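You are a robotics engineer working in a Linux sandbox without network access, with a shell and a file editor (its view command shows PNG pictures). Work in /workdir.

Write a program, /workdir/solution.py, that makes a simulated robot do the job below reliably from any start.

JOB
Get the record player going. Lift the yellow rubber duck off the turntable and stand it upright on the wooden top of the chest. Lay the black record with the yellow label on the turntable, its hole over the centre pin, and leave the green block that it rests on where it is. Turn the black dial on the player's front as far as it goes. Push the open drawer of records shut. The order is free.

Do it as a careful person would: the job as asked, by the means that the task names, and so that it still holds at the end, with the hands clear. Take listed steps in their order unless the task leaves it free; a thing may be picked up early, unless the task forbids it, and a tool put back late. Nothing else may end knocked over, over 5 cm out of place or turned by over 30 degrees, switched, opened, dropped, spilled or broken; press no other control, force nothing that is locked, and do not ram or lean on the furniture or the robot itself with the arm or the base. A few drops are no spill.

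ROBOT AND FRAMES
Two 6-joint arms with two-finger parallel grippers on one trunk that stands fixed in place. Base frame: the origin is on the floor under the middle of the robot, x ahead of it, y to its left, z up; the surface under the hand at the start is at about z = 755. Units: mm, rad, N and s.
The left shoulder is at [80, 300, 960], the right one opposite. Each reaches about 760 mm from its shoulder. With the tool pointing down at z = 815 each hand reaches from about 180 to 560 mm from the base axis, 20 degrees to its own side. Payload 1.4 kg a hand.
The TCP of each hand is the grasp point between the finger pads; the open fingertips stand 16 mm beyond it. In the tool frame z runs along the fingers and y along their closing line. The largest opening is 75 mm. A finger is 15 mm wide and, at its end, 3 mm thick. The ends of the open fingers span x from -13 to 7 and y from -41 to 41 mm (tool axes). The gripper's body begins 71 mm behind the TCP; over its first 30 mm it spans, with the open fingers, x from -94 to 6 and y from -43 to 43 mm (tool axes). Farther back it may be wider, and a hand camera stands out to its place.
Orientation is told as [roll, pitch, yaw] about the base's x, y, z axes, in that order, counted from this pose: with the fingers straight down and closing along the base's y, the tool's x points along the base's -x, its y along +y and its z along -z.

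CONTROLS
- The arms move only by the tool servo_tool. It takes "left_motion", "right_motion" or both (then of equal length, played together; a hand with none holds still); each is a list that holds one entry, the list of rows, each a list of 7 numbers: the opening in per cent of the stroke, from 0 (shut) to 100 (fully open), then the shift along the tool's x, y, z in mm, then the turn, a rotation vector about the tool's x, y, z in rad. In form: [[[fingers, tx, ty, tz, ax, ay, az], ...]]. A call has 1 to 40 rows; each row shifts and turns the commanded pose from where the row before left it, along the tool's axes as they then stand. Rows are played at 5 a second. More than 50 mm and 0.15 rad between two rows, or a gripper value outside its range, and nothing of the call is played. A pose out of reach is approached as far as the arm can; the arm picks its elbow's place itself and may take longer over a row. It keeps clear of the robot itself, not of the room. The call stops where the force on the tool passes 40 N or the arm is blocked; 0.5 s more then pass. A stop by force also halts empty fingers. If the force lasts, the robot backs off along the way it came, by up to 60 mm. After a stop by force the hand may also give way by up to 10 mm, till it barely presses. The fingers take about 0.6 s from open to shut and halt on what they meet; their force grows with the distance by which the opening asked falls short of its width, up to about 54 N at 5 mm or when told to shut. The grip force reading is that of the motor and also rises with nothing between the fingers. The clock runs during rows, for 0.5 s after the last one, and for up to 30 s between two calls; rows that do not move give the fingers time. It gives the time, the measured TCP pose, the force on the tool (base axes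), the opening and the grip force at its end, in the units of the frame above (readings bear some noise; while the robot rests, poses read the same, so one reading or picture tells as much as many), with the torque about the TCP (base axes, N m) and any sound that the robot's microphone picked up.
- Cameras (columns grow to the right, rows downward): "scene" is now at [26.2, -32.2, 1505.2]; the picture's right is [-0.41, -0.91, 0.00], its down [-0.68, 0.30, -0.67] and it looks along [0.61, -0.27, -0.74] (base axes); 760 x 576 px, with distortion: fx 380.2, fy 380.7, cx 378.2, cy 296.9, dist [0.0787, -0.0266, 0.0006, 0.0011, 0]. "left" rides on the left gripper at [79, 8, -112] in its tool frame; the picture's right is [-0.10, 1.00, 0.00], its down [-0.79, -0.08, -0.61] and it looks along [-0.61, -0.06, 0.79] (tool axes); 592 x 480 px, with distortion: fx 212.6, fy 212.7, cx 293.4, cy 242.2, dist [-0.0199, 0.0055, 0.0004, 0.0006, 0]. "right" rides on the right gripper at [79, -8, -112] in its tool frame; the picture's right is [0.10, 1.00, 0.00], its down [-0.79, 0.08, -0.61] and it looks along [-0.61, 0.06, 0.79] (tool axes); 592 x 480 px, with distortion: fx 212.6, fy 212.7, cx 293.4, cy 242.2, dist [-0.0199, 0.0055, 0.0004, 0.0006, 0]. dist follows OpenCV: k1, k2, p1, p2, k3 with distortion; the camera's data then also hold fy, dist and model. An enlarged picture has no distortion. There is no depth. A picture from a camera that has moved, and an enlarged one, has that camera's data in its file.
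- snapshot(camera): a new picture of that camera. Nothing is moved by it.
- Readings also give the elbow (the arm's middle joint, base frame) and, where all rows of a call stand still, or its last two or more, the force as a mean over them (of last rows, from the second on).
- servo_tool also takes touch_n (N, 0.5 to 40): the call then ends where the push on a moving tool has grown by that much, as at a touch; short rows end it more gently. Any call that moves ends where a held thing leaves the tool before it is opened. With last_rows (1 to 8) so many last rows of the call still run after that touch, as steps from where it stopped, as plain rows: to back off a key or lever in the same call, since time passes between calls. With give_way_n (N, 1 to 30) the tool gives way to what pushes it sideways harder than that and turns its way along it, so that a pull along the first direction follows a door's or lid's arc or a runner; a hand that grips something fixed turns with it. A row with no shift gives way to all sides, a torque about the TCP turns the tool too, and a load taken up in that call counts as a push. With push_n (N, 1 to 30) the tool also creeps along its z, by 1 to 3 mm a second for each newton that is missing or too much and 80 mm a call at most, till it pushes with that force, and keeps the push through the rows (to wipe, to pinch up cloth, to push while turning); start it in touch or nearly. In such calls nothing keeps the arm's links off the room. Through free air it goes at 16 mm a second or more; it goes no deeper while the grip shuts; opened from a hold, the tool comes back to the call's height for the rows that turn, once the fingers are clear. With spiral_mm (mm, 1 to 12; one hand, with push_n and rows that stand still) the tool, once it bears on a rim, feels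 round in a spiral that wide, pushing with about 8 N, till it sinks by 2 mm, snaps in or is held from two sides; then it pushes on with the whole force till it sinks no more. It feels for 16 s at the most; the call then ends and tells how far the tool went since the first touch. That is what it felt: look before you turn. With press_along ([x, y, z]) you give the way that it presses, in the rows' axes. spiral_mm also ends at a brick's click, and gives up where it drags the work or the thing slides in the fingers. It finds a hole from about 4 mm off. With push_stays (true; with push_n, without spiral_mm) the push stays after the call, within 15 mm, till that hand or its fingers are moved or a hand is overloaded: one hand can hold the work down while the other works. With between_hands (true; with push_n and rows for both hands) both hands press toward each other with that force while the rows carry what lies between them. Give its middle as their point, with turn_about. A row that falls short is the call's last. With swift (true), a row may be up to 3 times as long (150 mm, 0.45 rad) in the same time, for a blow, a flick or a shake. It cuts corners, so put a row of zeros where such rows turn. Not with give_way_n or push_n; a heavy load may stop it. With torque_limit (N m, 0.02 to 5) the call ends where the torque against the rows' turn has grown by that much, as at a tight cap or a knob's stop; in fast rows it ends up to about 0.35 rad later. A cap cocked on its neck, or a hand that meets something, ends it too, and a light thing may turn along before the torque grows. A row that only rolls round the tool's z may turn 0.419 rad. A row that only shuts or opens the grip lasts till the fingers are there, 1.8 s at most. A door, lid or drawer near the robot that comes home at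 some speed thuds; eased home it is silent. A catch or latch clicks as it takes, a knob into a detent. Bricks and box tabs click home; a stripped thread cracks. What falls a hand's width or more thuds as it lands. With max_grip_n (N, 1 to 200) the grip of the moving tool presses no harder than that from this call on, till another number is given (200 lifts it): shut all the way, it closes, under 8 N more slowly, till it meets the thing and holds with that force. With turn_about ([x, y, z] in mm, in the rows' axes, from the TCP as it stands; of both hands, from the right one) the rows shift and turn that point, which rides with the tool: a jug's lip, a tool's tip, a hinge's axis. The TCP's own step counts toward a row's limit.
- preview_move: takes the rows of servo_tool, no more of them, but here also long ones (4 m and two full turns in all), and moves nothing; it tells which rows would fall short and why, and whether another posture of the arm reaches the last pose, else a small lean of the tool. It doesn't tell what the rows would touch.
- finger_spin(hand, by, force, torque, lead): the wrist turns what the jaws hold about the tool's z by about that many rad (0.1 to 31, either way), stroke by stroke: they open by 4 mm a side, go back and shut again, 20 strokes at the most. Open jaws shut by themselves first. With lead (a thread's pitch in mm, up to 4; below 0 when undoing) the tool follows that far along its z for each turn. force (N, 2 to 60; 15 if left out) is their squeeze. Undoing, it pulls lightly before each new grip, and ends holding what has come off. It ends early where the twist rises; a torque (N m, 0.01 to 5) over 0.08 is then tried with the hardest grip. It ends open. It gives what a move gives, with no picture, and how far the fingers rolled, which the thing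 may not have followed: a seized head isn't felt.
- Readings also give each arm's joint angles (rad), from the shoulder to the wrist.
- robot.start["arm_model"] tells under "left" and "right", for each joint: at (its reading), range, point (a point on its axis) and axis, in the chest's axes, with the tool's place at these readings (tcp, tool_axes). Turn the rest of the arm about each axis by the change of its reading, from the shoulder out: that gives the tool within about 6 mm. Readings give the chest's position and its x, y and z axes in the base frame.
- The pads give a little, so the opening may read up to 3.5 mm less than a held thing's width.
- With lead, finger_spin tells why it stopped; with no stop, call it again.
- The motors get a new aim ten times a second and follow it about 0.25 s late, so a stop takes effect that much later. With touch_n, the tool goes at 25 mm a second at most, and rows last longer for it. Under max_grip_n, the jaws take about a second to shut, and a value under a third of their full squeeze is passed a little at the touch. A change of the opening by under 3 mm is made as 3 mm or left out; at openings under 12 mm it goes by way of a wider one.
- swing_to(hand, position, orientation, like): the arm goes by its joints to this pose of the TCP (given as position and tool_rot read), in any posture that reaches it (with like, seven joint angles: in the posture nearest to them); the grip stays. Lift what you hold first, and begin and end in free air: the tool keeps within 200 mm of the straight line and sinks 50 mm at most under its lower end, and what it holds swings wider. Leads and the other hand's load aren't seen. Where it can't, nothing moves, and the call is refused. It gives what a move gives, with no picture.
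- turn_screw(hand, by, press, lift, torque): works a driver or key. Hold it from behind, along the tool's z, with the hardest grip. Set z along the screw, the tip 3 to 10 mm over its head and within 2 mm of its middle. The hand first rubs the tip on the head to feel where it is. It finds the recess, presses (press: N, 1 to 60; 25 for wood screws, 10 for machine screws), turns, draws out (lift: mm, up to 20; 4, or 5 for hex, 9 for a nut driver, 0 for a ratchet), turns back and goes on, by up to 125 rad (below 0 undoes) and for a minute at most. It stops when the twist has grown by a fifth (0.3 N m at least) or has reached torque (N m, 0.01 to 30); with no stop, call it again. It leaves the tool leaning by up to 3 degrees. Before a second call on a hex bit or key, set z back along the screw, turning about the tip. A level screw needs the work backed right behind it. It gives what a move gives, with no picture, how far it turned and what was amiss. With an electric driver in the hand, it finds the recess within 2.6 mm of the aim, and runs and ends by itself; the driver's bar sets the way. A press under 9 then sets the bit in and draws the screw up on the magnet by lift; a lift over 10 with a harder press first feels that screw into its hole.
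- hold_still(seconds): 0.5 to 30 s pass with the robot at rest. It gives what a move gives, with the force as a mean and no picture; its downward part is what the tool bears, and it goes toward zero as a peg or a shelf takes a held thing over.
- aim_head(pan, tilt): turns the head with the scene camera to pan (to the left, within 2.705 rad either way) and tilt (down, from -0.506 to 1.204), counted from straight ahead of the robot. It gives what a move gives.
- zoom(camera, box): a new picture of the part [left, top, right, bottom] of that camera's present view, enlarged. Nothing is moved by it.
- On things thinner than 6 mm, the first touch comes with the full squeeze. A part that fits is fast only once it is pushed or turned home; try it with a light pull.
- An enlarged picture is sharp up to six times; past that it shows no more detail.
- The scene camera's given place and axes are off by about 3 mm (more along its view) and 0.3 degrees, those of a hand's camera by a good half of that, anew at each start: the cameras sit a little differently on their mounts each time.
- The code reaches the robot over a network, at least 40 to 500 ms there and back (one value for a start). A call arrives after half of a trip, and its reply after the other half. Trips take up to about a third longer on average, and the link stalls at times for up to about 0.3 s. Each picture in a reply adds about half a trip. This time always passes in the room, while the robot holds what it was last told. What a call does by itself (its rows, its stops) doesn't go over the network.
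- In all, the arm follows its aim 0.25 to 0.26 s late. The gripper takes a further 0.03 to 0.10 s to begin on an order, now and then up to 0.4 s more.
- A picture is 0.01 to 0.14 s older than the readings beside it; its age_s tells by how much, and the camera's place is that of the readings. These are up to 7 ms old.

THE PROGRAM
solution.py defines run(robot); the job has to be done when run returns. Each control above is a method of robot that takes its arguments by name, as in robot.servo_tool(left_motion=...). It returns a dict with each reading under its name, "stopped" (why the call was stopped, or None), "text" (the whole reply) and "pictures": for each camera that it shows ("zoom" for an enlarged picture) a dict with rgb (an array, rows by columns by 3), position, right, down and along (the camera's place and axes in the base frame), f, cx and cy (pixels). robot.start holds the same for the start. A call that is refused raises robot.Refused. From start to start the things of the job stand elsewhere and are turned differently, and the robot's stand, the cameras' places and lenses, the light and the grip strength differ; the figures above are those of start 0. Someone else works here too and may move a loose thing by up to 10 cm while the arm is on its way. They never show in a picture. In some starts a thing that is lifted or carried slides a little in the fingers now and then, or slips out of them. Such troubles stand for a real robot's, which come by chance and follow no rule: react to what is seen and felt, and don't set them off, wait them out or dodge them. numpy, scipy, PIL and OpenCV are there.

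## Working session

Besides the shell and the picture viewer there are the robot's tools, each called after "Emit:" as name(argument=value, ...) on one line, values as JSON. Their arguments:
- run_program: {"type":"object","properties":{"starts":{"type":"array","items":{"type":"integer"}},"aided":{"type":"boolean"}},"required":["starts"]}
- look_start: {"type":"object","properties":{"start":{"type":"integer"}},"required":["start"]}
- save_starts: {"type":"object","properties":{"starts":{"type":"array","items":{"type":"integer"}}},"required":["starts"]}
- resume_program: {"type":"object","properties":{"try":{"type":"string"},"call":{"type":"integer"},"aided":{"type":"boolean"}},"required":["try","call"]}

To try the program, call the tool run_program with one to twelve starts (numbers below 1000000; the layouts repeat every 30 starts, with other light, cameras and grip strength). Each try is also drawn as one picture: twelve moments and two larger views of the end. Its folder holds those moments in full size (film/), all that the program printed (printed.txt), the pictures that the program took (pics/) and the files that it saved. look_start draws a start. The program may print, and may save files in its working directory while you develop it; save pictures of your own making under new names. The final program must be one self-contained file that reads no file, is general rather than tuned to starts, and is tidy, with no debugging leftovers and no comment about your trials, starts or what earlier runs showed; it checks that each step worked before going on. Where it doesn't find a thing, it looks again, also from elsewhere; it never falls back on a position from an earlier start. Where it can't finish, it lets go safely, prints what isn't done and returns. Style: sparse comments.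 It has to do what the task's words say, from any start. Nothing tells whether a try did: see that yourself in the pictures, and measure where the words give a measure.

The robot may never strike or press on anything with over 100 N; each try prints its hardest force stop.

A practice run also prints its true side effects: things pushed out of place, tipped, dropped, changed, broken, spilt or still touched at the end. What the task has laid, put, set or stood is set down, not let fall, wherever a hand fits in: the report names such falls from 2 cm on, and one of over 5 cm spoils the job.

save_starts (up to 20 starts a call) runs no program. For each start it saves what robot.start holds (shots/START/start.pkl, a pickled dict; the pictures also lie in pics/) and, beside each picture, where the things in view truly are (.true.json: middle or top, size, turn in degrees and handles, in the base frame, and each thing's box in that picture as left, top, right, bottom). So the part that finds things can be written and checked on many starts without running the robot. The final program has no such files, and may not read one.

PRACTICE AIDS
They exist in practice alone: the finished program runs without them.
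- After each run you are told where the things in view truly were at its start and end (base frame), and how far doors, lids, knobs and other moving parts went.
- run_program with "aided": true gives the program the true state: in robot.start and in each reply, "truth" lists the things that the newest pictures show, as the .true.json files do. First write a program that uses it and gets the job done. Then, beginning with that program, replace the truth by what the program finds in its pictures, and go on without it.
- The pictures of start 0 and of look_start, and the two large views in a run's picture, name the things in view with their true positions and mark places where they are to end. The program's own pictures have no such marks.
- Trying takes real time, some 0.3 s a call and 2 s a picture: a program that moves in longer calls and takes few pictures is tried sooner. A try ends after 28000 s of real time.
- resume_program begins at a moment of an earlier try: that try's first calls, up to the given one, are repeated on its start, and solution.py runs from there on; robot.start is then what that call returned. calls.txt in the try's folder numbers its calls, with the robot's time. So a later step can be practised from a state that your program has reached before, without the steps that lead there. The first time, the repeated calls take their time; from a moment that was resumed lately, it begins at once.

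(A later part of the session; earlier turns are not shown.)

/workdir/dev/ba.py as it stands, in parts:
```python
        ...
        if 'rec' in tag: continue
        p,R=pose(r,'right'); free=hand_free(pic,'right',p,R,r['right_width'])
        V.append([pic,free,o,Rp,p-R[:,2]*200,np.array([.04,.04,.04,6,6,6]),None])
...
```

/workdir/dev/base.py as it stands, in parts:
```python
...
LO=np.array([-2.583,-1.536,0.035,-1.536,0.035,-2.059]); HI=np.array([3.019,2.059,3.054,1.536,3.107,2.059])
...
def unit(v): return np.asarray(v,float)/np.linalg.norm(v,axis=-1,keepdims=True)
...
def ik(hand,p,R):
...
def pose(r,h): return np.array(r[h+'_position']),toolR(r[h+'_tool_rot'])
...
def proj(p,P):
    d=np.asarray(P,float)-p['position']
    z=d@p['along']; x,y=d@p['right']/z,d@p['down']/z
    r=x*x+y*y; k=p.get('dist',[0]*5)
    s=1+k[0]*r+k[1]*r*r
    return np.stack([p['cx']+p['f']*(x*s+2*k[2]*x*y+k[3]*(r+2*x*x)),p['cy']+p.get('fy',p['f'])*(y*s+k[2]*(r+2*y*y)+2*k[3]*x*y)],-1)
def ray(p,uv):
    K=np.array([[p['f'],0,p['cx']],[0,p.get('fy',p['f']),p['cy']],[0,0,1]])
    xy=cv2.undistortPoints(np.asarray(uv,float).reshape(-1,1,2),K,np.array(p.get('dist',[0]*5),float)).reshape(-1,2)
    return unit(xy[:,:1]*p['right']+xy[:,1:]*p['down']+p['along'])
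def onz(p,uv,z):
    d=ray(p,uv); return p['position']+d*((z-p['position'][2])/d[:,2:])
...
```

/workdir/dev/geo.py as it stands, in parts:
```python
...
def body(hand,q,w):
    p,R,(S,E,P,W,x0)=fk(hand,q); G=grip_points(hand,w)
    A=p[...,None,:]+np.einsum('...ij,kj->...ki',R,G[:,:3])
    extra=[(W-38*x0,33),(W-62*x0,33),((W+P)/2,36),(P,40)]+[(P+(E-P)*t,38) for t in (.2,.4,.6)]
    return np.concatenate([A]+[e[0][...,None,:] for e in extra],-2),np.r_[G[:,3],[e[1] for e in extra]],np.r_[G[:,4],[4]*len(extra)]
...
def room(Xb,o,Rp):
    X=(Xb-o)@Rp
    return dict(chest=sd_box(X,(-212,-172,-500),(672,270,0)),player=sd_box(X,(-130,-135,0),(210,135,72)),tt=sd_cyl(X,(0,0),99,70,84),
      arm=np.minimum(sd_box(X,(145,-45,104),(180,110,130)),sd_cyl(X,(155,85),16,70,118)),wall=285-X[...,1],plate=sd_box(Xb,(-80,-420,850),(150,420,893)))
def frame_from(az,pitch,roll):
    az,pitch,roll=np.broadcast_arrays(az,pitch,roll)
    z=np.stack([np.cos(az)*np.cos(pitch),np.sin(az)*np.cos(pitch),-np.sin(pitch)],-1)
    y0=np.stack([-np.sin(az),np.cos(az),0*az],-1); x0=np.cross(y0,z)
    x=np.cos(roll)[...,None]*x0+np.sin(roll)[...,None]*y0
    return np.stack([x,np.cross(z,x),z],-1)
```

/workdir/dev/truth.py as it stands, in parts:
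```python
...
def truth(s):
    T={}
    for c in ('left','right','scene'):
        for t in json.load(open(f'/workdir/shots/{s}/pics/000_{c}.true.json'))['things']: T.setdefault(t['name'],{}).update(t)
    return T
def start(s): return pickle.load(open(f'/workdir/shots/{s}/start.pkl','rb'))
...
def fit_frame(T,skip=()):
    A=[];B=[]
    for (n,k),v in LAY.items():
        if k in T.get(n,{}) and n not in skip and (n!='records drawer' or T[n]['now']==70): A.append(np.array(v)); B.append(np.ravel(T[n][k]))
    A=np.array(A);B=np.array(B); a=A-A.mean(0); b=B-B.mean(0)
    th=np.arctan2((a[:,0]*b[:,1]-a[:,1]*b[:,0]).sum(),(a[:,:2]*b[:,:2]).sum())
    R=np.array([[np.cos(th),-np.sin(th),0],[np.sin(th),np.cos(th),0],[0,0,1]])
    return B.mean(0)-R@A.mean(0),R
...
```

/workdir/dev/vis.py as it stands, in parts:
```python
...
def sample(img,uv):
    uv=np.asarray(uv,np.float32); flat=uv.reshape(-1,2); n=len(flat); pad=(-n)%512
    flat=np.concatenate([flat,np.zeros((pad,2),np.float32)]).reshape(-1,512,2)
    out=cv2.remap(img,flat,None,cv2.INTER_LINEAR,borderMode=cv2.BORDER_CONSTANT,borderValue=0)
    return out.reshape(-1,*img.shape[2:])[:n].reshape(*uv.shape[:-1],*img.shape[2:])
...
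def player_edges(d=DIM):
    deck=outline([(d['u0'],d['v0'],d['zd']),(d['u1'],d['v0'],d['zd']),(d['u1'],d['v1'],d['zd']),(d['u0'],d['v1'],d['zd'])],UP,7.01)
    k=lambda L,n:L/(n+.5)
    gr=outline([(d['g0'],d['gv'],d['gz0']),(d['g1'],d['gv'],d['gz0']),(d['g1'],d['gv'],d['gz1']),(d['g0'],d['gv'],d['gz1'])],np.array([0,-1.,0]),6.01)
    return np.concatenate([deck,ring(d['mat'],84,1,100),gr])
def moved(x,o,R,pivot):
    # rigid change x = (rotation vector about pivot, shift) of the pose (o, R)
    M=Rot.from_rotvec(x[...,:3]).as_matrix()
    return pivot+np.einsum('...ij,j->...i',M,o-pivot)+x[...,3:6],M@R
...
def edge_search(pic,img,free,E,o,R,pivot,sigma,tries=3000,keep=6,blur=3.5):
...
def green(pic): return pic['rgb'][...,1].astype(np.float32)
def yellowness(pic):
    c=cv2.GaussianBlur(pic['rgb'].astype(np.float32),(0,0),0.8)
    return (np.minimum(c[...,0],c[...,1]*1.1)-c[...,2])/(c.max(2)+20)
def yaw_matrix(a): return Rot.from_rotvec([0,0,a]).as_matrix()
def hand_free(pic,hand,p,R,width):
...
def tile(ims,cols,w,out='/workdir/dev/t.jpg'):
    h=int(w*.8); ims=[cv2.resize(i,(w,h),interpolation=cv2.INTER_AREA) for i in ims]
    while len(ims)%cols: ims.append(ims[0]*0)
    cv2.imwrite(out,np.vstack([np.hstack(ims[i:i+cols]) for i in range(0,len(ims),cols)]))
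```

View /workdir/dev/t.jpg

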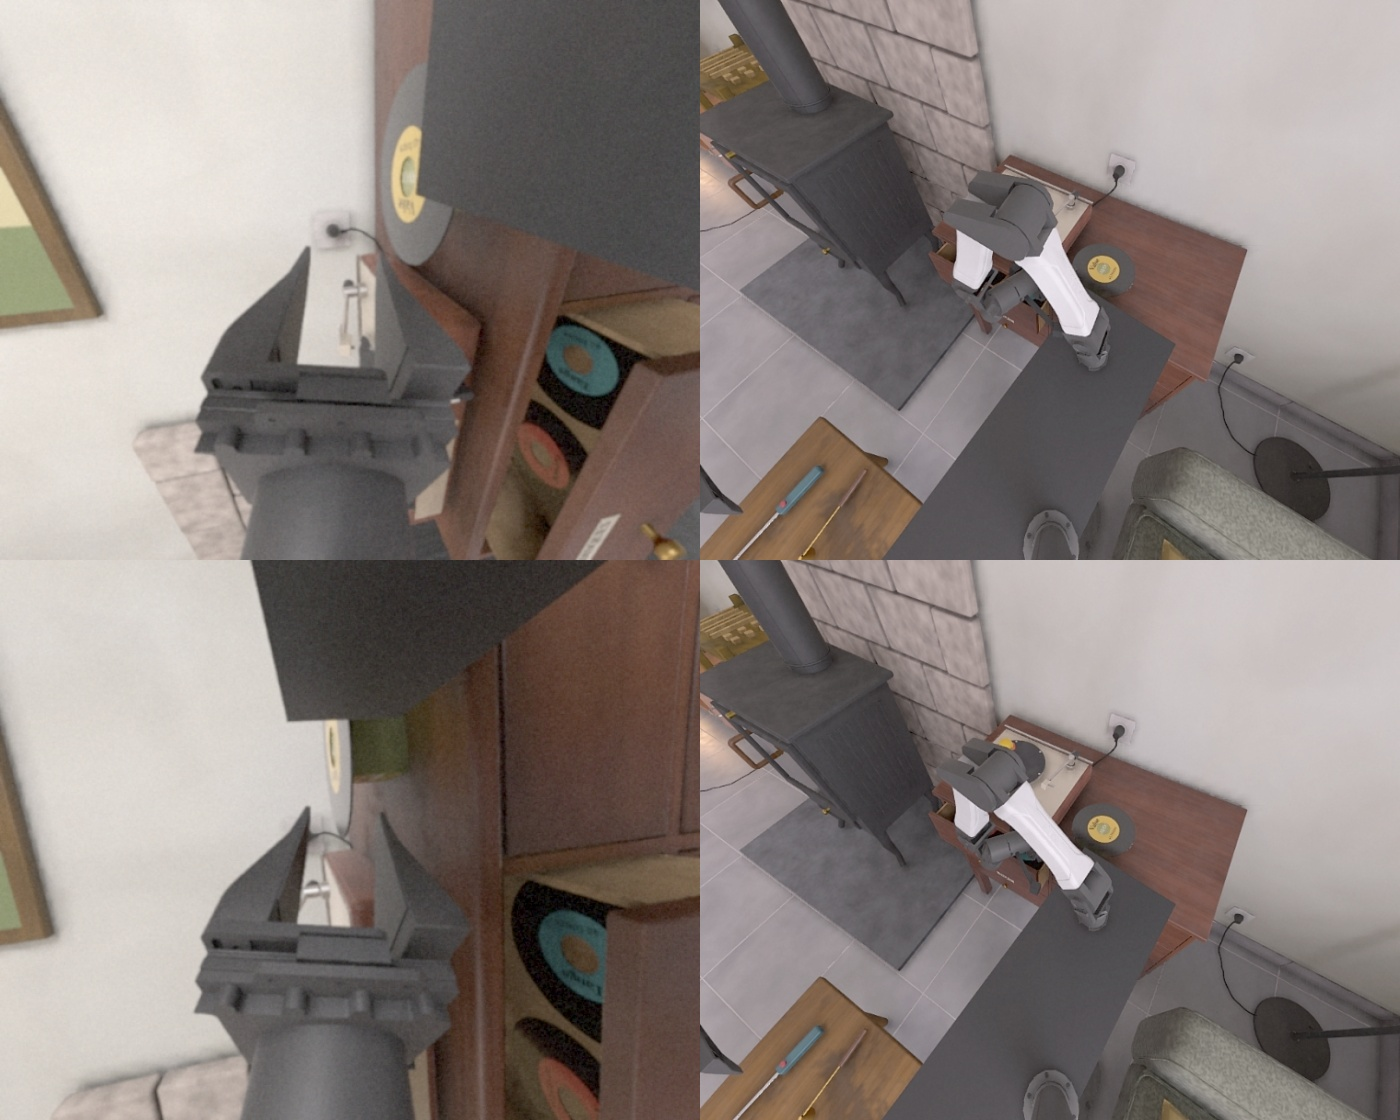

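```bash
cd /workdir/dev; cat > t3.py <<'E'
from vis import *
from truth import *
np.set_printoptions(precision=1,suppress=True,linewidth=200)
o,Rp,T,log=pickle.load(open('../runs/006_start2/log.pkl','rb'))
L={l[0]:l for l in log}
def tri(obs):
    A=np.zeros((3,3));b=np.zeros(3)
    for p,uv in obs:
        d=ray(p,uv)[0]; M=np.eye(3)-np.outer(d,d); A+=M; b+=M@p['position']
    return np.linalg.solve(A,b)
h1,h2,sc=L['rec high'][2],L['rec'][2],L['rec'][3]
print(h1['position'],h2['position'],o)
print(tri([(h1,(353.5,166.3)),(h2,(243.6,137.1))]),tri([(h1,(353.5,166.3)),(h2,(243.6,137.1)),(sc,(515.7,352.8))]))
for z in (840,850,860,870,880,890): print(z,onz(sc,(515.7,352.8),z))
rec=np.array(T['valse record']['centre'])
print(proj(h1,rec),proj(h2,rec))
d=ray(h2,(359.4,130.3))[0]; 
for t in (80,100,120,140): print(h2['position']+d*t, h2['position']+ray(h2,(243.6,137.1))[0]*t)
print(start(0)['arm_model']['right'])
for s in ss:
    T=truth(s);o,Rp=fit_frame(T); print(s,np.round(np.degrees(np.arctan2(Rp[1,0],Rp[0,0]))),T['valse record']['centre'],np.round(o),end=' | ' if s%2==0 else '\n')
E
python t3.py
```

```text
[ 141.1 -281.7  942.7] [ 202.7 -283.2  869.2] [ 506.2 -562.2  759.2]
[ 158.9 -432.3  869.6] [  78.7 -431.   878. ]
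840 [[ -80.8 -449.5  840. ]]
850 [[ -79.7 -443.5  850. ]]
860 [[ -78.5 -437.5  860. ]]
870 [[ -77.3 -431.4  870. ]]
880 [[ -76.2 -425.4  880. ]]
890 [[ -75.  -419.3  890. ]]
[351.3 161.9] [291.6 166.3]
[ 179.8 -351.1  833.6] [ 181.4 -360.3  870.3]
[ 174.1 -368.1  824.7] [ 176.1 -379.6  870.6]
[ 168.4 -385.1  815.8] [ 170.8 -398.9  870.9]
[ 162.7 -402.   806.9] [ 165.5 -418.1  871.2]
{'at': [-0.00541, 0.46688, 0.0, 1.63171, 1.05784, 1.57586, -0.00559], 'range': [[-2.58309, 3.01942], [-1.53589, 2.05949], [0.0, 0.0], [0.03491, 3.05433], [-1.53589, 1.53589], [0.03491, 3.10669], [-2.05949, 2.05949]], 'point': [[60.0, -300.0, -40.9], [80.0, -300.1, 0.0], [80.0, -300.1, 0.0], [198.8, -300.7, 235.7], [440.7, -302.0, 164.2], [479.1, -302.3, 89.6], [439.1, -302.2, 54.9]], 'axis': [[0.0, 0.0, 1.0], [0.0054, 1.0, 0.0], [0.0, 0.0, 0.0], [0.0054, 1.0, 0.0], [0.0054, 1.0, 0.0], [-0.9999, 0.0054, 0.0148], [-0.0148, -0.0051, -0.9999]], 'slides': [False, False, False, False, False, False, False], 'tcp': [393.1, -302.9, -75.4], 'tool_axes': [[-0.9999, -0.0001, 0.0148], [-0.0002, 1.0, -0.0051], [-0.0148, -0.0051, -0.9999]]}
0 -129.0 [531.0, -294.0, 816.0] [794. -69. 755.] | 1 -134.0 [473.0, -241.0, 813.0] [754. -40. 752.]
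2 -175.0 [162.0, -535.0, 820.0] [ 506. -562.  759.] | 3 -132.0 [488.0, -216.0, 820.0] [762.  -5. 759.]
4 -132.0 [485.0, -248.0, 811.0] [758. -37. 750.] | 5 -176.0 [262.0, -542.0, 812.0] [ 606. -575.  751.]
6 -132.0 [478.0, -252.0, 814.0] [749. -38. 753.] | 7 -136.0 [470.0, -251.0, 824.0] [755. -56. 763.]
8 -132.0 [472.0, -269.0, 811.0] [743. -55. 750.] | 9 -129.0 [485.0, -297.0, 819.0] [747. -72. 758.]
10 -84.0 [581.0, -233.0, 824.0] [604. 112. 763.] | 11 -141.0 [395.0, -199.0, 819.0] [698. -34. 758.]
12 -131.0 [487.0, -277.0, 826.0] [754. -57. 765.] | 13 -132.0 [487.0, -294.0, 817.0] [759. -82. 756.]
14 -136.0 [440.0, -324.0, 820.0] [ 726. -130.  759.] | 15 -174.0 [161.0, -551.0, 816.0] [ 505. -577.  755.]
16 -141.0 [448.0, -325.0, 818.0] [ 751. -159.  757.] | 17 -130.0 [521.0, -250.0, 818.0] [787. -30. 757.]
18 -174.0 [129.0, -533.0, 811.0] [ 474. -556.  750.] | 20 -132.0 [491.0, -322.0, 827.0] [ 764. -111.  766.] | 21 -174.0 [199.0, -562.0, 827.0] [ 544. -585.  766.]
22 -136.0 [478.0, -267.0, 820.0] [765. -76. 759.] | 23 -134.0 [460.0, -282.0, 812.0] [740. -80. 751.]
24 -141.0 [451.0, -395.0, 817.0] [ 754. -230.  756.] | 25 -129.0 [470.0, -271.0, 828.0] [732. -46. 767.]
26 -134.0 [452.0, -332.0, 815.0] [ 730. -127.  754.] | 27 -173.0 [200.0, -575.0, 821.0] [ 545. -593.  760.]
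28 -134.0 [470.0, -250.0, 813.0] [750. -48. 752.] | 29 -178.0 [143.0, -595.0, 811.0] [ 484. -645.  750.]
```

```bash
cd /workdir/dev; sed -i 's/plate=sd_box(Xb,(-80,-420,850),(150,420,893))/plate=sd_box(Xb,(-80,-433,805),(161,433,871))/' geo.py; cat > s3.py <<'E'
from truth import *; from geo import *
np.set_printoptions(precision=2,suppress=True,linewidth=200)
D=np.radians
for s in [0,1,10,11,24,2,5,15,18,21,27,29]:
    T=truth(s); o,Rp=fit_frame(T); rec=np.array(T['valse record']['centre']); yaw=np.arctan2(Rp[1,0],Rp[0,0])
    h='right'; print(s)
    for cam in (-1,1):
      for pmax in (3,8,16):
        A,P,B,Ro=[x.ravel() for x in np.meshgrid(D(np.arange(0,360,3)),D(np.arange(0,pmax+.1,1.)),D(np.arange(-60,61,15)),D([0]))]
        R=frame_from(yaw+A,P,cam*np.pi/2+Ro)
        rad=(np.cos(B)[:,None]*R[...,2]+np.sin(B)[:,None]*R[...,0])
        tcp=rec-76*rad; tcp[:,2]=rec[2]+4
        q,m=ik(h,tcp,R); mar=np.minimum(q-LO,HI-q).min(-1)
        q2,m2=ik(h,tcp-40*rad,R); mar=np.minimum(mar,np.minimum(q2-LO,HI-q2).min(-1))
        ok=(m>3)&(mar>0.06)
        line='   cam %d '%cam
        if ok.any():
            X,r,g=body(h,q[ok],30); Rm=room(X,o,Rp); C=np.array(list(Rm.values()))-r; c=C.min((0,2))
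            X,r,g=body(h,q2[ok],30); c=np.minimum(c,(np.array(list(room(X,o,Rp).values()))-r).min((0,2)))
            i=np.argmax(np.minimum(c,20)-np.degrees(P[ok])*.3-4*np.abs(B[ok])+30*np.minimum(mar[ok],.2))
            k=np.unravel_index(C[:,i].argmin(),C[:,i].shape)
            line+='pick clr %3.0f (%s %d) az %3.0f p %2.0f off %3.0f mar %.2f q %s'%(c[i],list(Rm)[k[0]],g[k[1]],*np.degrees([A[ok][i],P[ok][i],B[ok][i]]),mar[ok][i],q[ok][i]); b=B[ok][i]
            if c[i]>0: print(line)
E
python s3.py
```

```text
0
   cam -1 pick clr  34 (chest 1) az  87 p  3 off   0 mar 0.14 q [ 0.56  1.06  2.09 -1.39  2.87 -1.38]
   cam -1 pick clr  38 (chest 1) az  90 p  5 off   0 mar 0.20 q [ 0.55  1.01  2.16 -1.34  2.8  -1.32]
   cam -1 pick clr  38 (chest 1) az  90 p  5 off   0 mar 0.20 q [ 0.55  1.01  2.16 -1.34  2.8  -1.32]
   cam 1 pick clr  26 (chest 1) az 174 p  3 off   0 mar 0.13 q [-0.53  1.06  2.08 -1.37  0.26  1.38]
   cam 1 pick clr  29 (chest 1) az 171 p  5 off   0 mar 0.19 q [-0.53  1.01  2.15 -1.31  0.33  1.31]
   cam 1 pick clr  29 (chest 1) az 171 p  5 off   0 mar 0.19 q [-0.53  1.01  2.15 -1.31  0.33  1.31]
1
   cam -1 pick clr  26 (chest 1) az 102 p  3 off  60 mar 0.19 q [ 0.72  1.09  2.01 -1.35  2.85 -1.4 ]
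   cam -1 pick clr  21 (plate 4) az 108 p  8 off  15 mar 0.20 q [ 0.77  0.92  2.38 -1.33  2.77 -1.2 ]
   cam -1 pick clr  23 (plate 4) az 105 p  9 off   0 mar 0.20 q [ 0.76  0.88  2.41 -1.22  2.81 -1.1 ]
   cam 1 pick clr  26 (chest 1) az 183 p  3 off  60 mar 0.19 q [-0.43  1.09  2.01 -1.35  0.29  1.4 ]
   cam 1 pick clr  33 (chest 1) az 180 p  8 off   0 mar 0.19 q [-0.48  0.9   2.41 -1.29  0.33  1.14]
   cam 1 pick clr  34 (chest 1) az 180 p  9 off   0 mar 0.20 q [-0.48  0.88  2.41 -1.22  0.34  1.1 ]
10
   cam -1 pick clr  26 (chest 1) az 141 p  3 off   0 mar 0.13 q [-0.31  1.02  2.15 -1.4   0.27 -1.76]
   cam -1 pick clr  27 (chest 1) az 138 p  4 off -15 mar 0.18 q [-0.3   1.01  2.12 -1.34  0.33 -1.78]
   cam -1 pick clr  27 (chest 1) az 138 p  4 off -15 mar 0.18 q [-0.3   1.01  2.12 -1.34  0.33 -1.78]
   cam 1 pick clr  25 (chest 1) az 135 p  2 off   0 mar 0.20 q [-0.35  1.12  1.86 -1.3   0.32  1.47]
   cam 1 pick clr  25 (chest 1) az 135 p  2 off   0 mar 0.20 q [-0.35  1.12  1.86 -1.3   0.32  1.47]
   cam 1 pick clr  25 (chest 1) az 135 p  2 off   0 mar 0.20 q [-0.35  1.12  1.86 -1.3   0.32  1.47]
11
   cam -1 pick clr  14 (plate 4) az 117 p  3 off  60 mar 0.08 q [ 0.97  1.    2.25 -1.38  2.96 -1.28]
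   cam -1 pick clr  29 (chest 1) az 105 p  8 off  30 mar 0.12 q [0.99 0.95 1.77 0.8  2.99 0.38]
   cam -1 pick clr  20 (plate 3) az  99 p 16 off  15 mar 0.25 q [0.97 0.91 1.72 0.95 2.83 0.47]
   cam 1 pick clr  26 (chest 1) az 198 p  3 off  60 mar 0.10 q [-0.39  1.    2.28 -1.44  0.2   1.31]
   cam 1 pick clr  30 (chest 1) az 201 p  8 off   0 mar 0.12 q [-0.47  0.72  2.42 -0.4   0.15  0.4 ]
   cam 1 pick clr  30 (chest 1) az 213 p 12 off   0 mar 0.20 q [-0.43  0.87  1.91  0.83  0.23 -0.48]
24
   cam -1 pick clr  29 (chest 1) az  87 p  3 off  30 mar 0.08 q [ 0.41  1.02  2.22 -1.43  2.93 -1.33]
   cam -1 pick clr  40 (chest 1) az  90 p  8 off   0 mar 0.16 q [ 0.41  0.87  2.46 -1.26  2.84 -1.1 ]
   cam -1 pick clr  41 (chest 1) az  93 p  9 off   0 mar 0.19 q [ 0.4   0.86  2.52 -1.34  2.78 -1.13]
   cam 1 pick clr  26 (chest 1) az 168 p  3 off  60 mar 0.16 q [-0.83  1.06  2.08 -1.37  0.28  1.38]
   cam 1 pick clr  32 (plate 4) az 162 p  8 off  15 mar 0.20 q [-0.89  0.89  2.44 -1.33  0.34  1.17]
   cam 1 pick clr  26 (plate 4) az 165 p 10 off   0 mar 0.19 q [-0.88  0.81  2.47 -1.14  0.32  1.02]
2
   cam -1 pick clr  23 (chest 4) az 177 p 16 off -15 mar 0.08 q [-2.1   0.85  2.11  1.26  0.63  1.97]
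   cam 1 pick clr   1 (player 3) az  57 p  3 off -30 mar 0.08 q [-0.13  1.04  2.22  1.3   2.79 -1.71]
   cam 1 pick clr  14 (plate 3) az 153 p  8 off  60 mar 0.12 q [-2.02  0.83  2.1   0.69  0.16 -0.48]
   cam 1 pick clr  23 (plate 3) az 162 p 13 off  45 mar 0.22 q [-2.    0.88  1.93  1.06  0.31 -0.75]
5
   cam -1 pick clr   7 (plate 3) az  78 p  3 off -15 mar 0.08 q [-0.03  1.02  2.05  1.17  3.03  1.1 ]
   cam -1 pick clr  26 (player 1) az  75 p  8 off   0 mar 0.16 q [-0.05  0.92  2.01  0.98  2.95  0.78]
   cam -1 pick clr  26 (player 1) az  75 p 11 off   0 mar 0.20 q [-0.06  0.84  2.07  0.81  2.91  0.59]
   cam 1 pick clr  27 (plate 1) az  75 p  3 off   0 mar 0.18 q [ 0.02  1.04  2.23  1.19  2.93 -1.82]
   cam 1 pick clr  27 (plate 1) az  75 p  3 off   0 mar 0.18 q [ 0.02  1.04  2.23  1.19  2.93 -1.82]
   cam 1 pick clr  27 (plate 1) az  75 p  3 off   0 mar 0.18 q [ 0.02  1.04  2.23  1.19  2.93 -1.82]
15
   cam -1 pick clr  23 (chest 4) az 177 p 16 off   0 mar 0.10 q [-2.12  0.87  2.11  1.27  0.65  1.96]
   cam 1 pick clr   1 (plate 1) az  57 p  3 off -30 mar 0.11 q [-0.21  1.04  2.22  1.26  2.87 -1.76]
   cam 1 pick clr  21 (plate 3) az 153 p  8 off  60 mar 0.11 q [-2.    0.84  2.06  0.61  0.15 -0.38]
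   cam 1 pick clr  22 (chest 4) az 159 p 11 off  45 mar 0.21 q [-2.    0.92  1.9   1.03  0.25 -0.72]
18
   cam -1 pick clr  20 (chest 4) az 168 p 15 off -30 mar 0.08 q [-2.22  0.89  2.1   1.24  0.6   1.98]
   cam 1 pick clr   7 (plate 3) az 150 p  8 off  60 mar 0.17 q [-2.14  0.96  1.94  1.06  0.21 -0.83]
   cam 1 pick clr  22 (plate 3) az 156 p 12 off  60 mar 0.24 q [-2.08  0.93  1.88  1.07  0.29 -0.77]
21
   cam -1 pick clr   4 (player 1) az  66 p  8 off   0 mar 0.15 q [-0.18  0.81  2.18  0.89  2.95  0.75]
   cam -1 pick clr  20 (chest 4) az 183 p 15 off  15 mar 0.10 q [-1.97  0.84  2.11  1.3   0.61  1.96]
   cam 1 pick clr  17 (plate 1) az  60 p  3 off -15 mar 0.08 q [-0.15  1.    2.2   1.31  2.88 -1.76]
   cam 1 pick clr  23 (chest 1) az 156 p  8 off  45 mar 0.11 q [-1.9   0.75  2.16  0.35  0.14 -0.13]
   cam 1 pick clr  24 (plate 3) az 165 p 13 off  15 mar 0.22 q [-1.91  0.83  1.97  1.01  0.29 -0.69]
27
   cam -1 pick clr   5 (player 1) az  48 p  8 off -45 mar 0.18 q [-0.34  0.95  2.01  1.27  2.84  1.11]
   cam -1 pick clr  20 (chest 4) az 183 p 15 off  15 mar 0.08 q [-1.94  0.88  2.03  1.32  0.6   1.97]
   cam 1 pick clr  15 (plate 1) az  60 p  3 off -15 mar 0.12 q [-0.21  1.    2.2   1.24  2.94 -1.84]
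   cam 1 pick clr  30 (plate 3) az 141 p  8 off  60 mar 0.16 q [-1.9   0.82  2.56 -1.26  0.27  1.03]
   cam 1 pick clr  22 (chest 4) az 162 p 11 off  15 mar 0.21 q [-1.91  0.87  1.96  0.96  0.24 -0.66]
29
   cam -1 pick clr  20 (chest 4) az 177 p 15 off  15 mar 0.09 q [-2.15  0.92  2.03  1.29  0.61  1.97]
   cam 1 pick clr   0 (plate 1) az  54 p  3 off -15 mar 0.14 q [-0.4   1.05  2.18  1.22  2.94 -1.82]
   cam 1 pick clr  26 (plate 3) az 144 p  8 off  45 mar 0.11 q [-2.11  0.76  2.36 -0.37  0.15  0.39]
   cam 1 pick clr  23 (plate 3) az 159 p 13 off  15 mar 0.23 q [-2.09  0.91  1.9   1.    0.29 -0.68]
```

```bash
cd /workdir/dev; cat > t3.py <<'E'
from vis import *
from truth import *
ims=[]
for run in ('006_start1','006_start2'):
  o,Rp,T,log=pickle.load(open(f'../runs/{run}/log.pkl','rb'))
  print(T['rubber duck'])
  for tag,r,ph,ps in log[:3]:
    c=proj(ph,np.array(T['rubber duck']['centre'])); w=70 if tag!='duck' else 85
    im=np.clip((ph['rgb'][:,:,::-1]/255.)**0.7*255,0,255).astype(np.uint8)
    ims.append(cv2.getRectSubPix(im,(int(2*w),int(1.6*w)),tuple(c)))
h=400
cv2.imwrite('t.jpg',np.vstack([np.hstack([cv2.resize(i,(500,400),interpolation=cv2.INTER_CUBIC) for i in ims[k:k+3]]) for k in (0,3)]))
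print(json.dumps(truth(0))[:3000])
E
python t3.py
```

```text
{'name': 'rubber duck', 'centre': [726.0, -78.0, 874.0], 'size': [86.0, 68.0, 75.0], 'yaw': -13.0, 'tilt': 0, 'foot_top_z': [836.0, 911.0]}
{'name': 'rubber duck', 'centre': [534.0, -541.0, 882.0], 'size': [86.0, 68.0, 75.0], 'yaw': -135.0, 'tilt': 2, 'foot_top_z': [843.0, 921.0]}
{"rubber duck": {"name": "rubber duck", "centre": [789.0, -113.0, 876.0], "size": [86.0, 68.0, 75.0], "yaw": 90.0, "tilt": 0, "foot_top_z": [839.0, 914.0], "box": [261, 237, 299, 266]}, "music chest top": {"name": "music chest top", "top": [692.0, -283.0, 755.0], "size": [876.0, 420.0], "yaw": -129.0}, "valse record": {"name": "valse record", "centre": [531.0, -294.0, 816.0], "size": [175.0, 175.0, 2.0], "yaw": -39.0, "tilt": 0, "foot_top_z": [815.0, 817.0], "box": [352, 289, 426, 347]}, "turntable": {"name": "turntable", "top": [794.0, -69.0, 839.0], "size": [180.0, 180.0], "yaw": -129.0}, "record player dial": {"name": "record player dial", "centre": [589.0, -88.0, 795.0], "handles": [[583.0, -84.0, 795.0]], "moves": "turns", "axis": [0.77, -0.63, 0.0], "pivot": [597.0, -95.0, 795.0], "now": 0.0, "shut_open": [0.0, 60.0], "box": [293, 325, 304, 340]}, "records drawer": {"name": "records drawer", "centre": [739.0, -42.0, 626.0], "handles": [[591.0, 79.0, 630.0]], "moves": "slides", "axis": [-0.77, 0.63, 0.0], "now": 70.0, "shut_open": [0.0, 299.0], "box": [156, 328, 334, 417]}, "block of soap": {"name": "block of soap", "centre": [531.0, -294.0, 785.0], "size": [65.0, 65.0, 60.0], "yaw": -39.0, "tilt": 0, "foot_top_z": [755.0, 815.0], "box": [381, 312, 389, 322]}, "cards drawer": {"name": "cards drawer", "centre": [519.0, -420.0, 626.0], "handles": [[371.0, -299.0, 630.0]], "moves": "slides", "axis": [-0.77, 0.63, 0.0], "now": 0.0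, "shut_open": [0.0, 299.0], "box": [336, 366, 515, 435]}, "tone arm": {"name": "tone arm", "centre": [719.0, -208.0, 869.0], "handles": [[682.0, -177.0, 880.0]], "moves": "turns", "axis": [-0.63, -0.77, 0.0], "pivot": [761.0, -243.0, 859.0], "now": -13.6, "shut_open": [-14.0, 0.0], "box": [304, 239, 342, 286]}, "tone arm pivot": {"name": "tone arm pivot", "centre": [761.0, -243.0, 854.0], "handles": [[761.0, -243.0, 859.0]], "moves": "turns", "axis": [0.0, 0.0, -1.0], "pivot": [761.0, -243.0, 845.0], "now": 0.0, "shut_open": [0.0, 36.0], "box": [329, 244, 338, 256]}, "record player": {"name": "record player", "centre": [768.0, -100.0, 797.0], "size": [340.0, 270.0, 85.0], "yaw": -129.0, "tilt": 0, "foot_top_z": [755.0, 840.0], "box": [191, 226, 360, 340]}, "tango record": {"name": "tango record", "centre": [641.0, -85.0, 590.0], "size": [175.0, 175.0, 2.0], "yaw": -31.0, "tilt": 0, "foot_top_z": [589.0, 591.0], "box": [269, 352, 329, 384]}, "maps drawer": {"name": "maps drawer", "centre": [519.0, -420.0, 474.0], "handles": [[371.0, -299.0, 478.0]], "moves": "slides", "axis": [-0.77, 0.63, 0.0], "now": 0.0, "shut_open": [0.0, 299.0], "box": [340, 394, 500, 458]}}
```

View /workdir/dev/t.jpg

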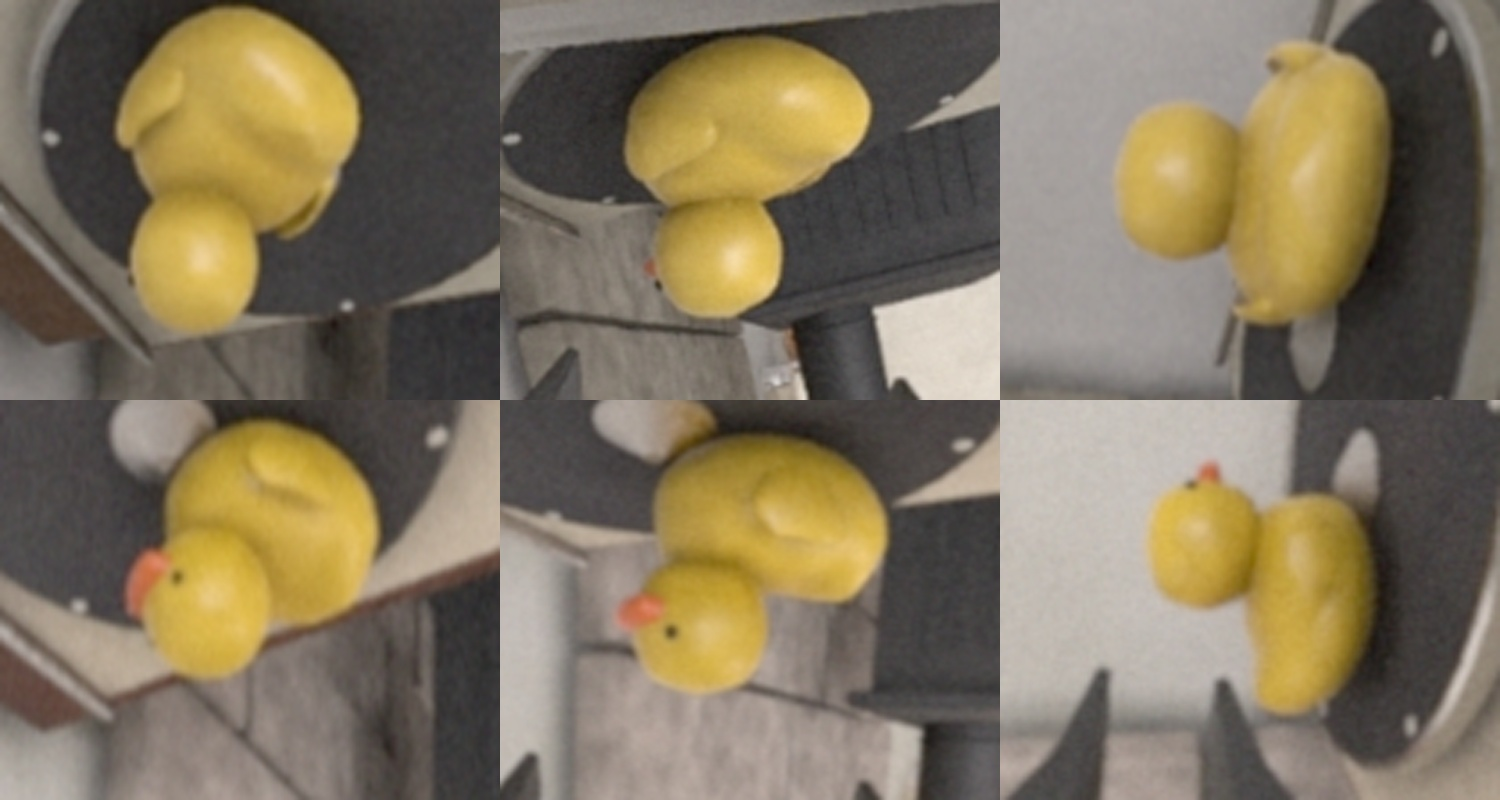

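```bash
cd /workdir/dev; sed -i 's/^DIM=.*/DIM=dict(u0=-120.3,u1=200.1,v0=-125.1,v1=125.1,zd=70.4,mat=96.,g0=-110.2,g1=80.3,gz0=19.6,gz1=60.4,gv=-135.6)/' vis.py; cat > d1.py <<'E'
from truth import *; from vis import *
from scipy.optimize import least_squares
np.set_printoptions(precision=1,suppress=True,linewidth=200)
E=player_edges(); V=[]
def corrected(pic,o,Rp,o2,R2):
    M=Rp@R2.T; p=dict(pic); p['position']=o+M@(pic['position']-o2)
    for k in ('right','down','along'): p[k]=M@pic[k]
    return p
def yel(pic):
    c=cv2.GaussianBlur(pic['rgb'].astype(np.float32),(0,0),0.7)
    return (c[...,:2].min(2)-c[...,2])/(c.max(2)+15)
X0=[]
for k,run in enumerate(('006_start1','006_start2')):
    o,Rp,T,log=pickle.load(open(f'../runs/{run}/log.pkl','rb')); o,Rp=fit_frame(T)
    d=T['rubber duck']; c=np.array(d['centre']); X0+=[c[0],c[1],np.radians(d['yaw'])]
    for tag,r,pic,sc in log[:3]:
        p,R=pose(r,'right'); piv=p-R[:,2]*200
        free=hand_free(pic,'right',p,R,r['right_width'])
        f=edge_search(pic,green(pic),free*(cv2.dilate(yellowness(pic),np.ones((5,5)))<0.45),E,o,Rp,piv,np.array([.04,.04,.04,7,7,7]))
        pc=corrected(pic,o,Rp,*moved(f[0],o,Rp,piv))
        uv=proj(pc,c); w=int(70*pc['f']/np.linalg.norm(c-pc['position'])*1.2)
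        g=np.stack(np.meshgrid(np.arange(-w,w+1),np.arange(-w,w+1)),-1)+np.round(uv)
        y=np.clip((sample(yel(pic),g)-0.25)/0.2,0,1); V.append((k,pc['position'],ray(pc,g.reshape(-1,2)),y,sample(free,g),o[2]+84))
        print(tag,round(f[1]),f[2],np.percentile(sample(yel(pic),g),[10,50,60,70,80,90])*100)
def cover(M,pos,R,c,d,soft):
    out=[]
    for m in M:
        A=(R@Rot.from_rotvec([0,m[6],0]).as_matrix())/m[3:6]; a=(c-pos-R@m[:3])@A; b=unit(d@A)
        out.append((1-np.linalg.norm(np.cross(a,b),axis=1))*m[3:6].mean())
    return 1/(1+np.exp(-np.clip(np.max(out,0)/soft,-30,30)))
def model(x): return np.array([[x[0],0,x[1],x[2],x[3],x[4],x[5]],[x[6],0,x[7],x[8],x[9],x[10],0],[x[11],0,x[12],x[13],x[14],x[15],x[16]]])
def res(x,soft):
    M=model(x[6:]); r=[]
    for k,c,d,y,fr,z in V: r.append(((cover(M,np.array([x[3*k],x[3*k+1],z]),yaw_matrix(x[3*k+2]),c,d,soft)-y.ravel())*fr.ravel()))
    return np.concatenate(r+[(x-x0)*pw])
x0=np.array(X0+[-3,20,38,32,21,0, 13,55,20,20,20, -28,32,15,18,10,0.3]); pw=np.array([1,1,30]*2+[.2]*5+[5]+[.2]*10+[5])
x=x0
for soft in (2,1): x=least_squares(res,x,args=(soft,)).x
print(x[:6]-x0[:6],np.degrees((x-x0)[[2,5]])); print(np.round(model(x[6:]),2).tolist())
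ims=[]
for k,c,d,y,fr,z in V:
    m=cover(model(x[6:]),np.array([x[3*k],x[3*k+1],z]),yaw_matrix(x[3*k+2]),c,d,.5).reshape(y.shape)
    ims.append((np.dstack([fr*.2,y,m])*255).astype(np.uint8))
tile(ims,3,330)
E
python d1.py
```

```text
duck far 152 183 [-0.7  9.4 11.7 35.  45.5 47.7]
duck 119 170 [-1.3  7.6  9.  10.2 22.6 46.1]
put 152 188 [ 1.   3.5  6.5  9.6 30.5 44.9]
duck far 108 122 [ 0.6  7.  10.9 19.6 46.8 51.2]
duck 109 138 [-0.4  5.6  6.2  7.7 29.1 48.7]
put 180 223 [ 0.9  4.8  5.4  6.4 12.2 46.7]
[-0.1  0.7 -0.  -1.5  1.1  0. ] [-0.2  2.2]
[[-3.08, 0.0, 20.25, 33.76, 35.55, 20.21, 0.01], [15.43, 0.0, 53.64, 20.17, 20.48, 20.79, 0.0], [-29.38, 0.0, 23.22, 11.59, 27.32, 16.03, -0.26]]
```

View /workdir/dev/t.jpg

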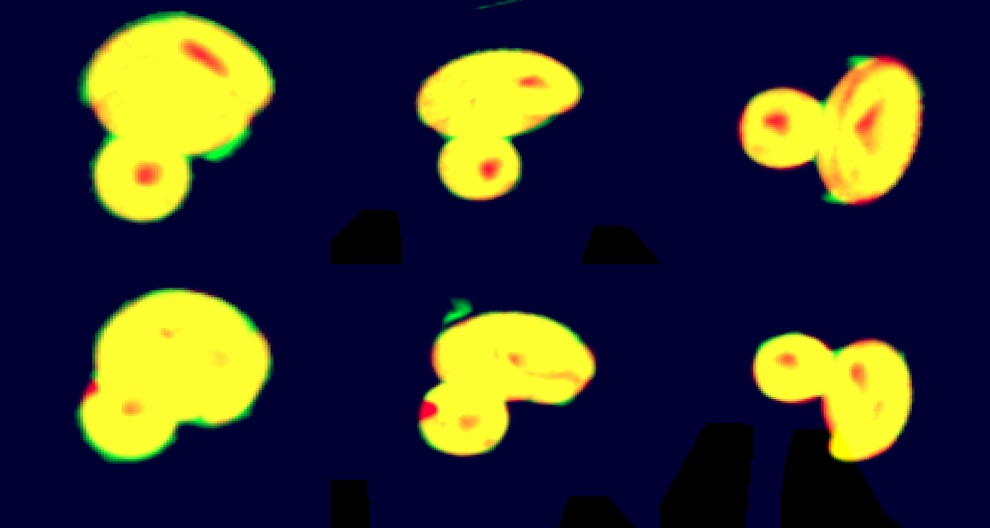

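```bash
cd /workdir/dev; cat > c1.py <<'E'
from truth import *; from vis import *
np.set_printoptions(precision=2,suppress=True,linewidth=200)
def yel(c): return (c[...,:2].min(-1)-c[...,2])/(c.max(-1)+15)
for s in ss:
    T=truth(s); o,Rp=fit_frame(T); pic=start(s)['pictures']['scene']; im=cv2.GaussianBlur(pic['rgb'].astype(np.float32),(0,0),.7)
    at=lambda P:np.median(sample(im,proj(pic,np.array(P))),0)
    a=np.arange(12)*.52; rg=np.stack([np.cos(a),np.sin(a),0*a],1)
    duck=at(T['rubber duck']['centre']+rg*10); lab=at(T['valse record']['centre']+rg*32); deck=at(o+np.array([[-100,-105,70],[100,-105,70],[110,-60,70],[-105,100,70],[100,105,70]])@Rp.T)
    wood=at(o+np.array([[300,150,0],[550,-100,0],[250,100,0],[600,100,0],[-170,-100,0]])@Rp.T); wall=at(o+np.array([[0,290,300],[100,290,400],[-100,290,200]])@Rp.T)
    g=np.median(im.reshape(-1,3)[im.sum(2).ravel()>np.percentile(im.sum(2),60)],0); g=g/g.mean()
    print(s,*[x.astype(int) for x in (duck,lab,deck,wood)],g,yel(np.array([duck,lab,deck,wood])),yel(np.array([duck,lab,deck,wood])/g))
E
python c1.py
```

```text
0 [135 128  21] [70 61 34] [133 138  99] [64 51 31] [1.   1.08 0.92] [0.71 0.32 0.22 0.24] [0.64 0.23 0.14 0.16]
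1 [175 136  32] [173 137  72] [150 144 120] [62 43 30] [1.04 1.02 0.94] [0.55 0.35 0.14 0.15] [0.54 0.32 0.08 0.12]
2 [150 104  17] [215 204 216] [146 125 110] [69 38 31] [1.06 0.98 0.96] [ 0.52 -0.05  0.1   0.08] [ 0.56 -0.09  0.09  0.08]
3 [220 168  65] [144  95  34] [169 147 116] [47 27 16] [1.11 1.   0.9 ] [0.44 0.38 0.17 0.19] [0.45 0.39 0.11 0.17]
4 [191 159  37] [42 40 39] [163 144 126] [87 64 50] [1.06 1.   0.95] [0.59 0.02 0.1  0.14] [ 0.61 -0.03  0.07  0.12]
5 [180 144  30] [169 139  68] [161 145 127] [59 39 32] [1.08 0.99 0.93] [0.59 0.39 0.1  0.09] [0.62 0.39 0.05 0.06]
6 [198 164   9] [144 134  56] [143 142 110] [64 42 31] [1.01 1.06 0.92] [0.72 0.49 0.2  0.14] [0.68 0.42 0.09 0.07]
7 [232 185  68] [139 101  47] [211 176 150] [58 38 31] [1.12 0.96 0.92] [0.47 0.35 0.11 0.09] [0.54 0.39 0.1  0.08]
8 [143 111  41] [153 118  73] [184 165 150] [73 50 48] [1.04 0.96 1.  ] [0.45 0.27 0.07 0.02] [0.49 0.31 0.1  0.04]
9 [158 125  12] [172 132  69] [177 167 149] [44 40 41] [1.03 0.99 0.98] [ 0.65  0.34  0.1  -0.01] [ 0.67  0.34  0.09 -0.02]
10 [238 215  86] [172 131  51] [171 144 126] [68 50 45] [1.08 0.97 0.95] [0.51 0.43 0.1  0.06] [0.54 0.47 0.09 0.05]
11 [191 147  18] [154 131  29] [151 138 117] [66 44 36] [1.02 0.99 0.99] [0.63 0.6  0.13 0.09] [0.65 0.62 0.13 0.1 ]
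12 [158 130  26] [119 107  37] [159 163 120] [59 47 30] [1.02 1.05 0.93] [0.6  0.52 0.22 0.22] [0.56 0.47 0.15 0.16]
13 [213 184  63] [121 101  60] [146 135 127] [54 38 36] [1.04 0.97 0.99] [0.53 0.3  0.05 0.03] [0.58 0.33 0.08 0.05]
14 [221 184  32] [188 155  44] [226 212 165] [65 50 42] [1.08 1.04 0.88] [0.64 0.55 0.2  0.1 ] [0.64 0.52 0.08 0.01]
15 [156 129  30] [233 234 228] [139 130  93] [89 57 31] [1.09 1.03 0.88] [0.58 0.02 0.23 0.25] [ 0.58 -0.17  0.14  0.21]
16 [148 110   8] [139 105  40] [167 147 129] [52 47 41] [1.06 0.99 0.95] [0.62 0.42 0.1  0.08] [0.66 0.43 0.07 0.05]
17 [127 103  22] [121  91  49] [121 110  99] [47 34 26] [1.02 0.97 1.01] [0.57 0.31 0.08 0.13] [0.61 0.34 0.12 0.15]
18 [151 110  18] [173 161 161] [127 112  93] [56 47 47] [1.1  0.98 0.92] [0.55 0.   0.13 0.01] [ 0.6  -0.09  0.09 -0.04]
20 [207 160  26] [59 58 51] [174 168 129] [93 67 47] [1.02 1.04 0.94] [0.6  0.09 0.21 0.18] [0.58 0.02 0.13 0.13]
21 [203 165   8] [244 244 243] [195 179 146] [119  97  66] [1.1  1.01 0.9 ] [0.72 0.   0.15 0.23] [ 0.78 -0.17  0.07  0.18]
22 [163 126  67] [103  82  32] [160 149 109] [59 52 47] [1.08 1.02 0.91] [0.33 0.42 0.23 0.07] [ 0.3   0.41  0.16 -0.01]
23 [245 188  40] [143 109  38] [198 169 136] [51 40 34] [1.16 1.   0.84] [0.57 0.45 0.15 0.1 ] [ 0.62  0.46  0.04 -0.  ]
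24 [105  83  19] [68 53 34] [107  97  84] [62 46 34] [1.05 1.01 0.94] [0.53 0.23 0.11 0.15] [0.53 0.21 0.06 0.13]
25 [172 148  42] [93 79 43] [180 171 147] [67 51 41] [1.06 1.03 0.91] [0.56 0.33 0.12 0.12] [0.55 0.29 0.02 0.05]
26 [253 220  31] [213 168  69] [212 191 159] [119  76  54] [1.1  1.01 0.89] [0.7  0.43 0.14 0.16] [0.75 0.43 0.05 0.12]
27 [108  84  27] [213 212 217] [132 125 113] [90 65 58] [1.02 1.   0.98] [ 0.47 -0.02  0.08  0.07] [ 0.47 -0.06  0.06  0.06]
28 [182 144  28] [153 126  78] [185 174 160] [50 42 40] [1.03 0.98 0.98] [0.59 0.29 0.07 0.03] [0.61 0.3  0.08 0.03]
29 [194 177  28] [185 189 180] [183 176 136] [94 60 42] [1.07 1.04 0.89] [0.71 0.02 0.2  0.17] [ 0.7  -0.14  0.08  0.1 ]
```

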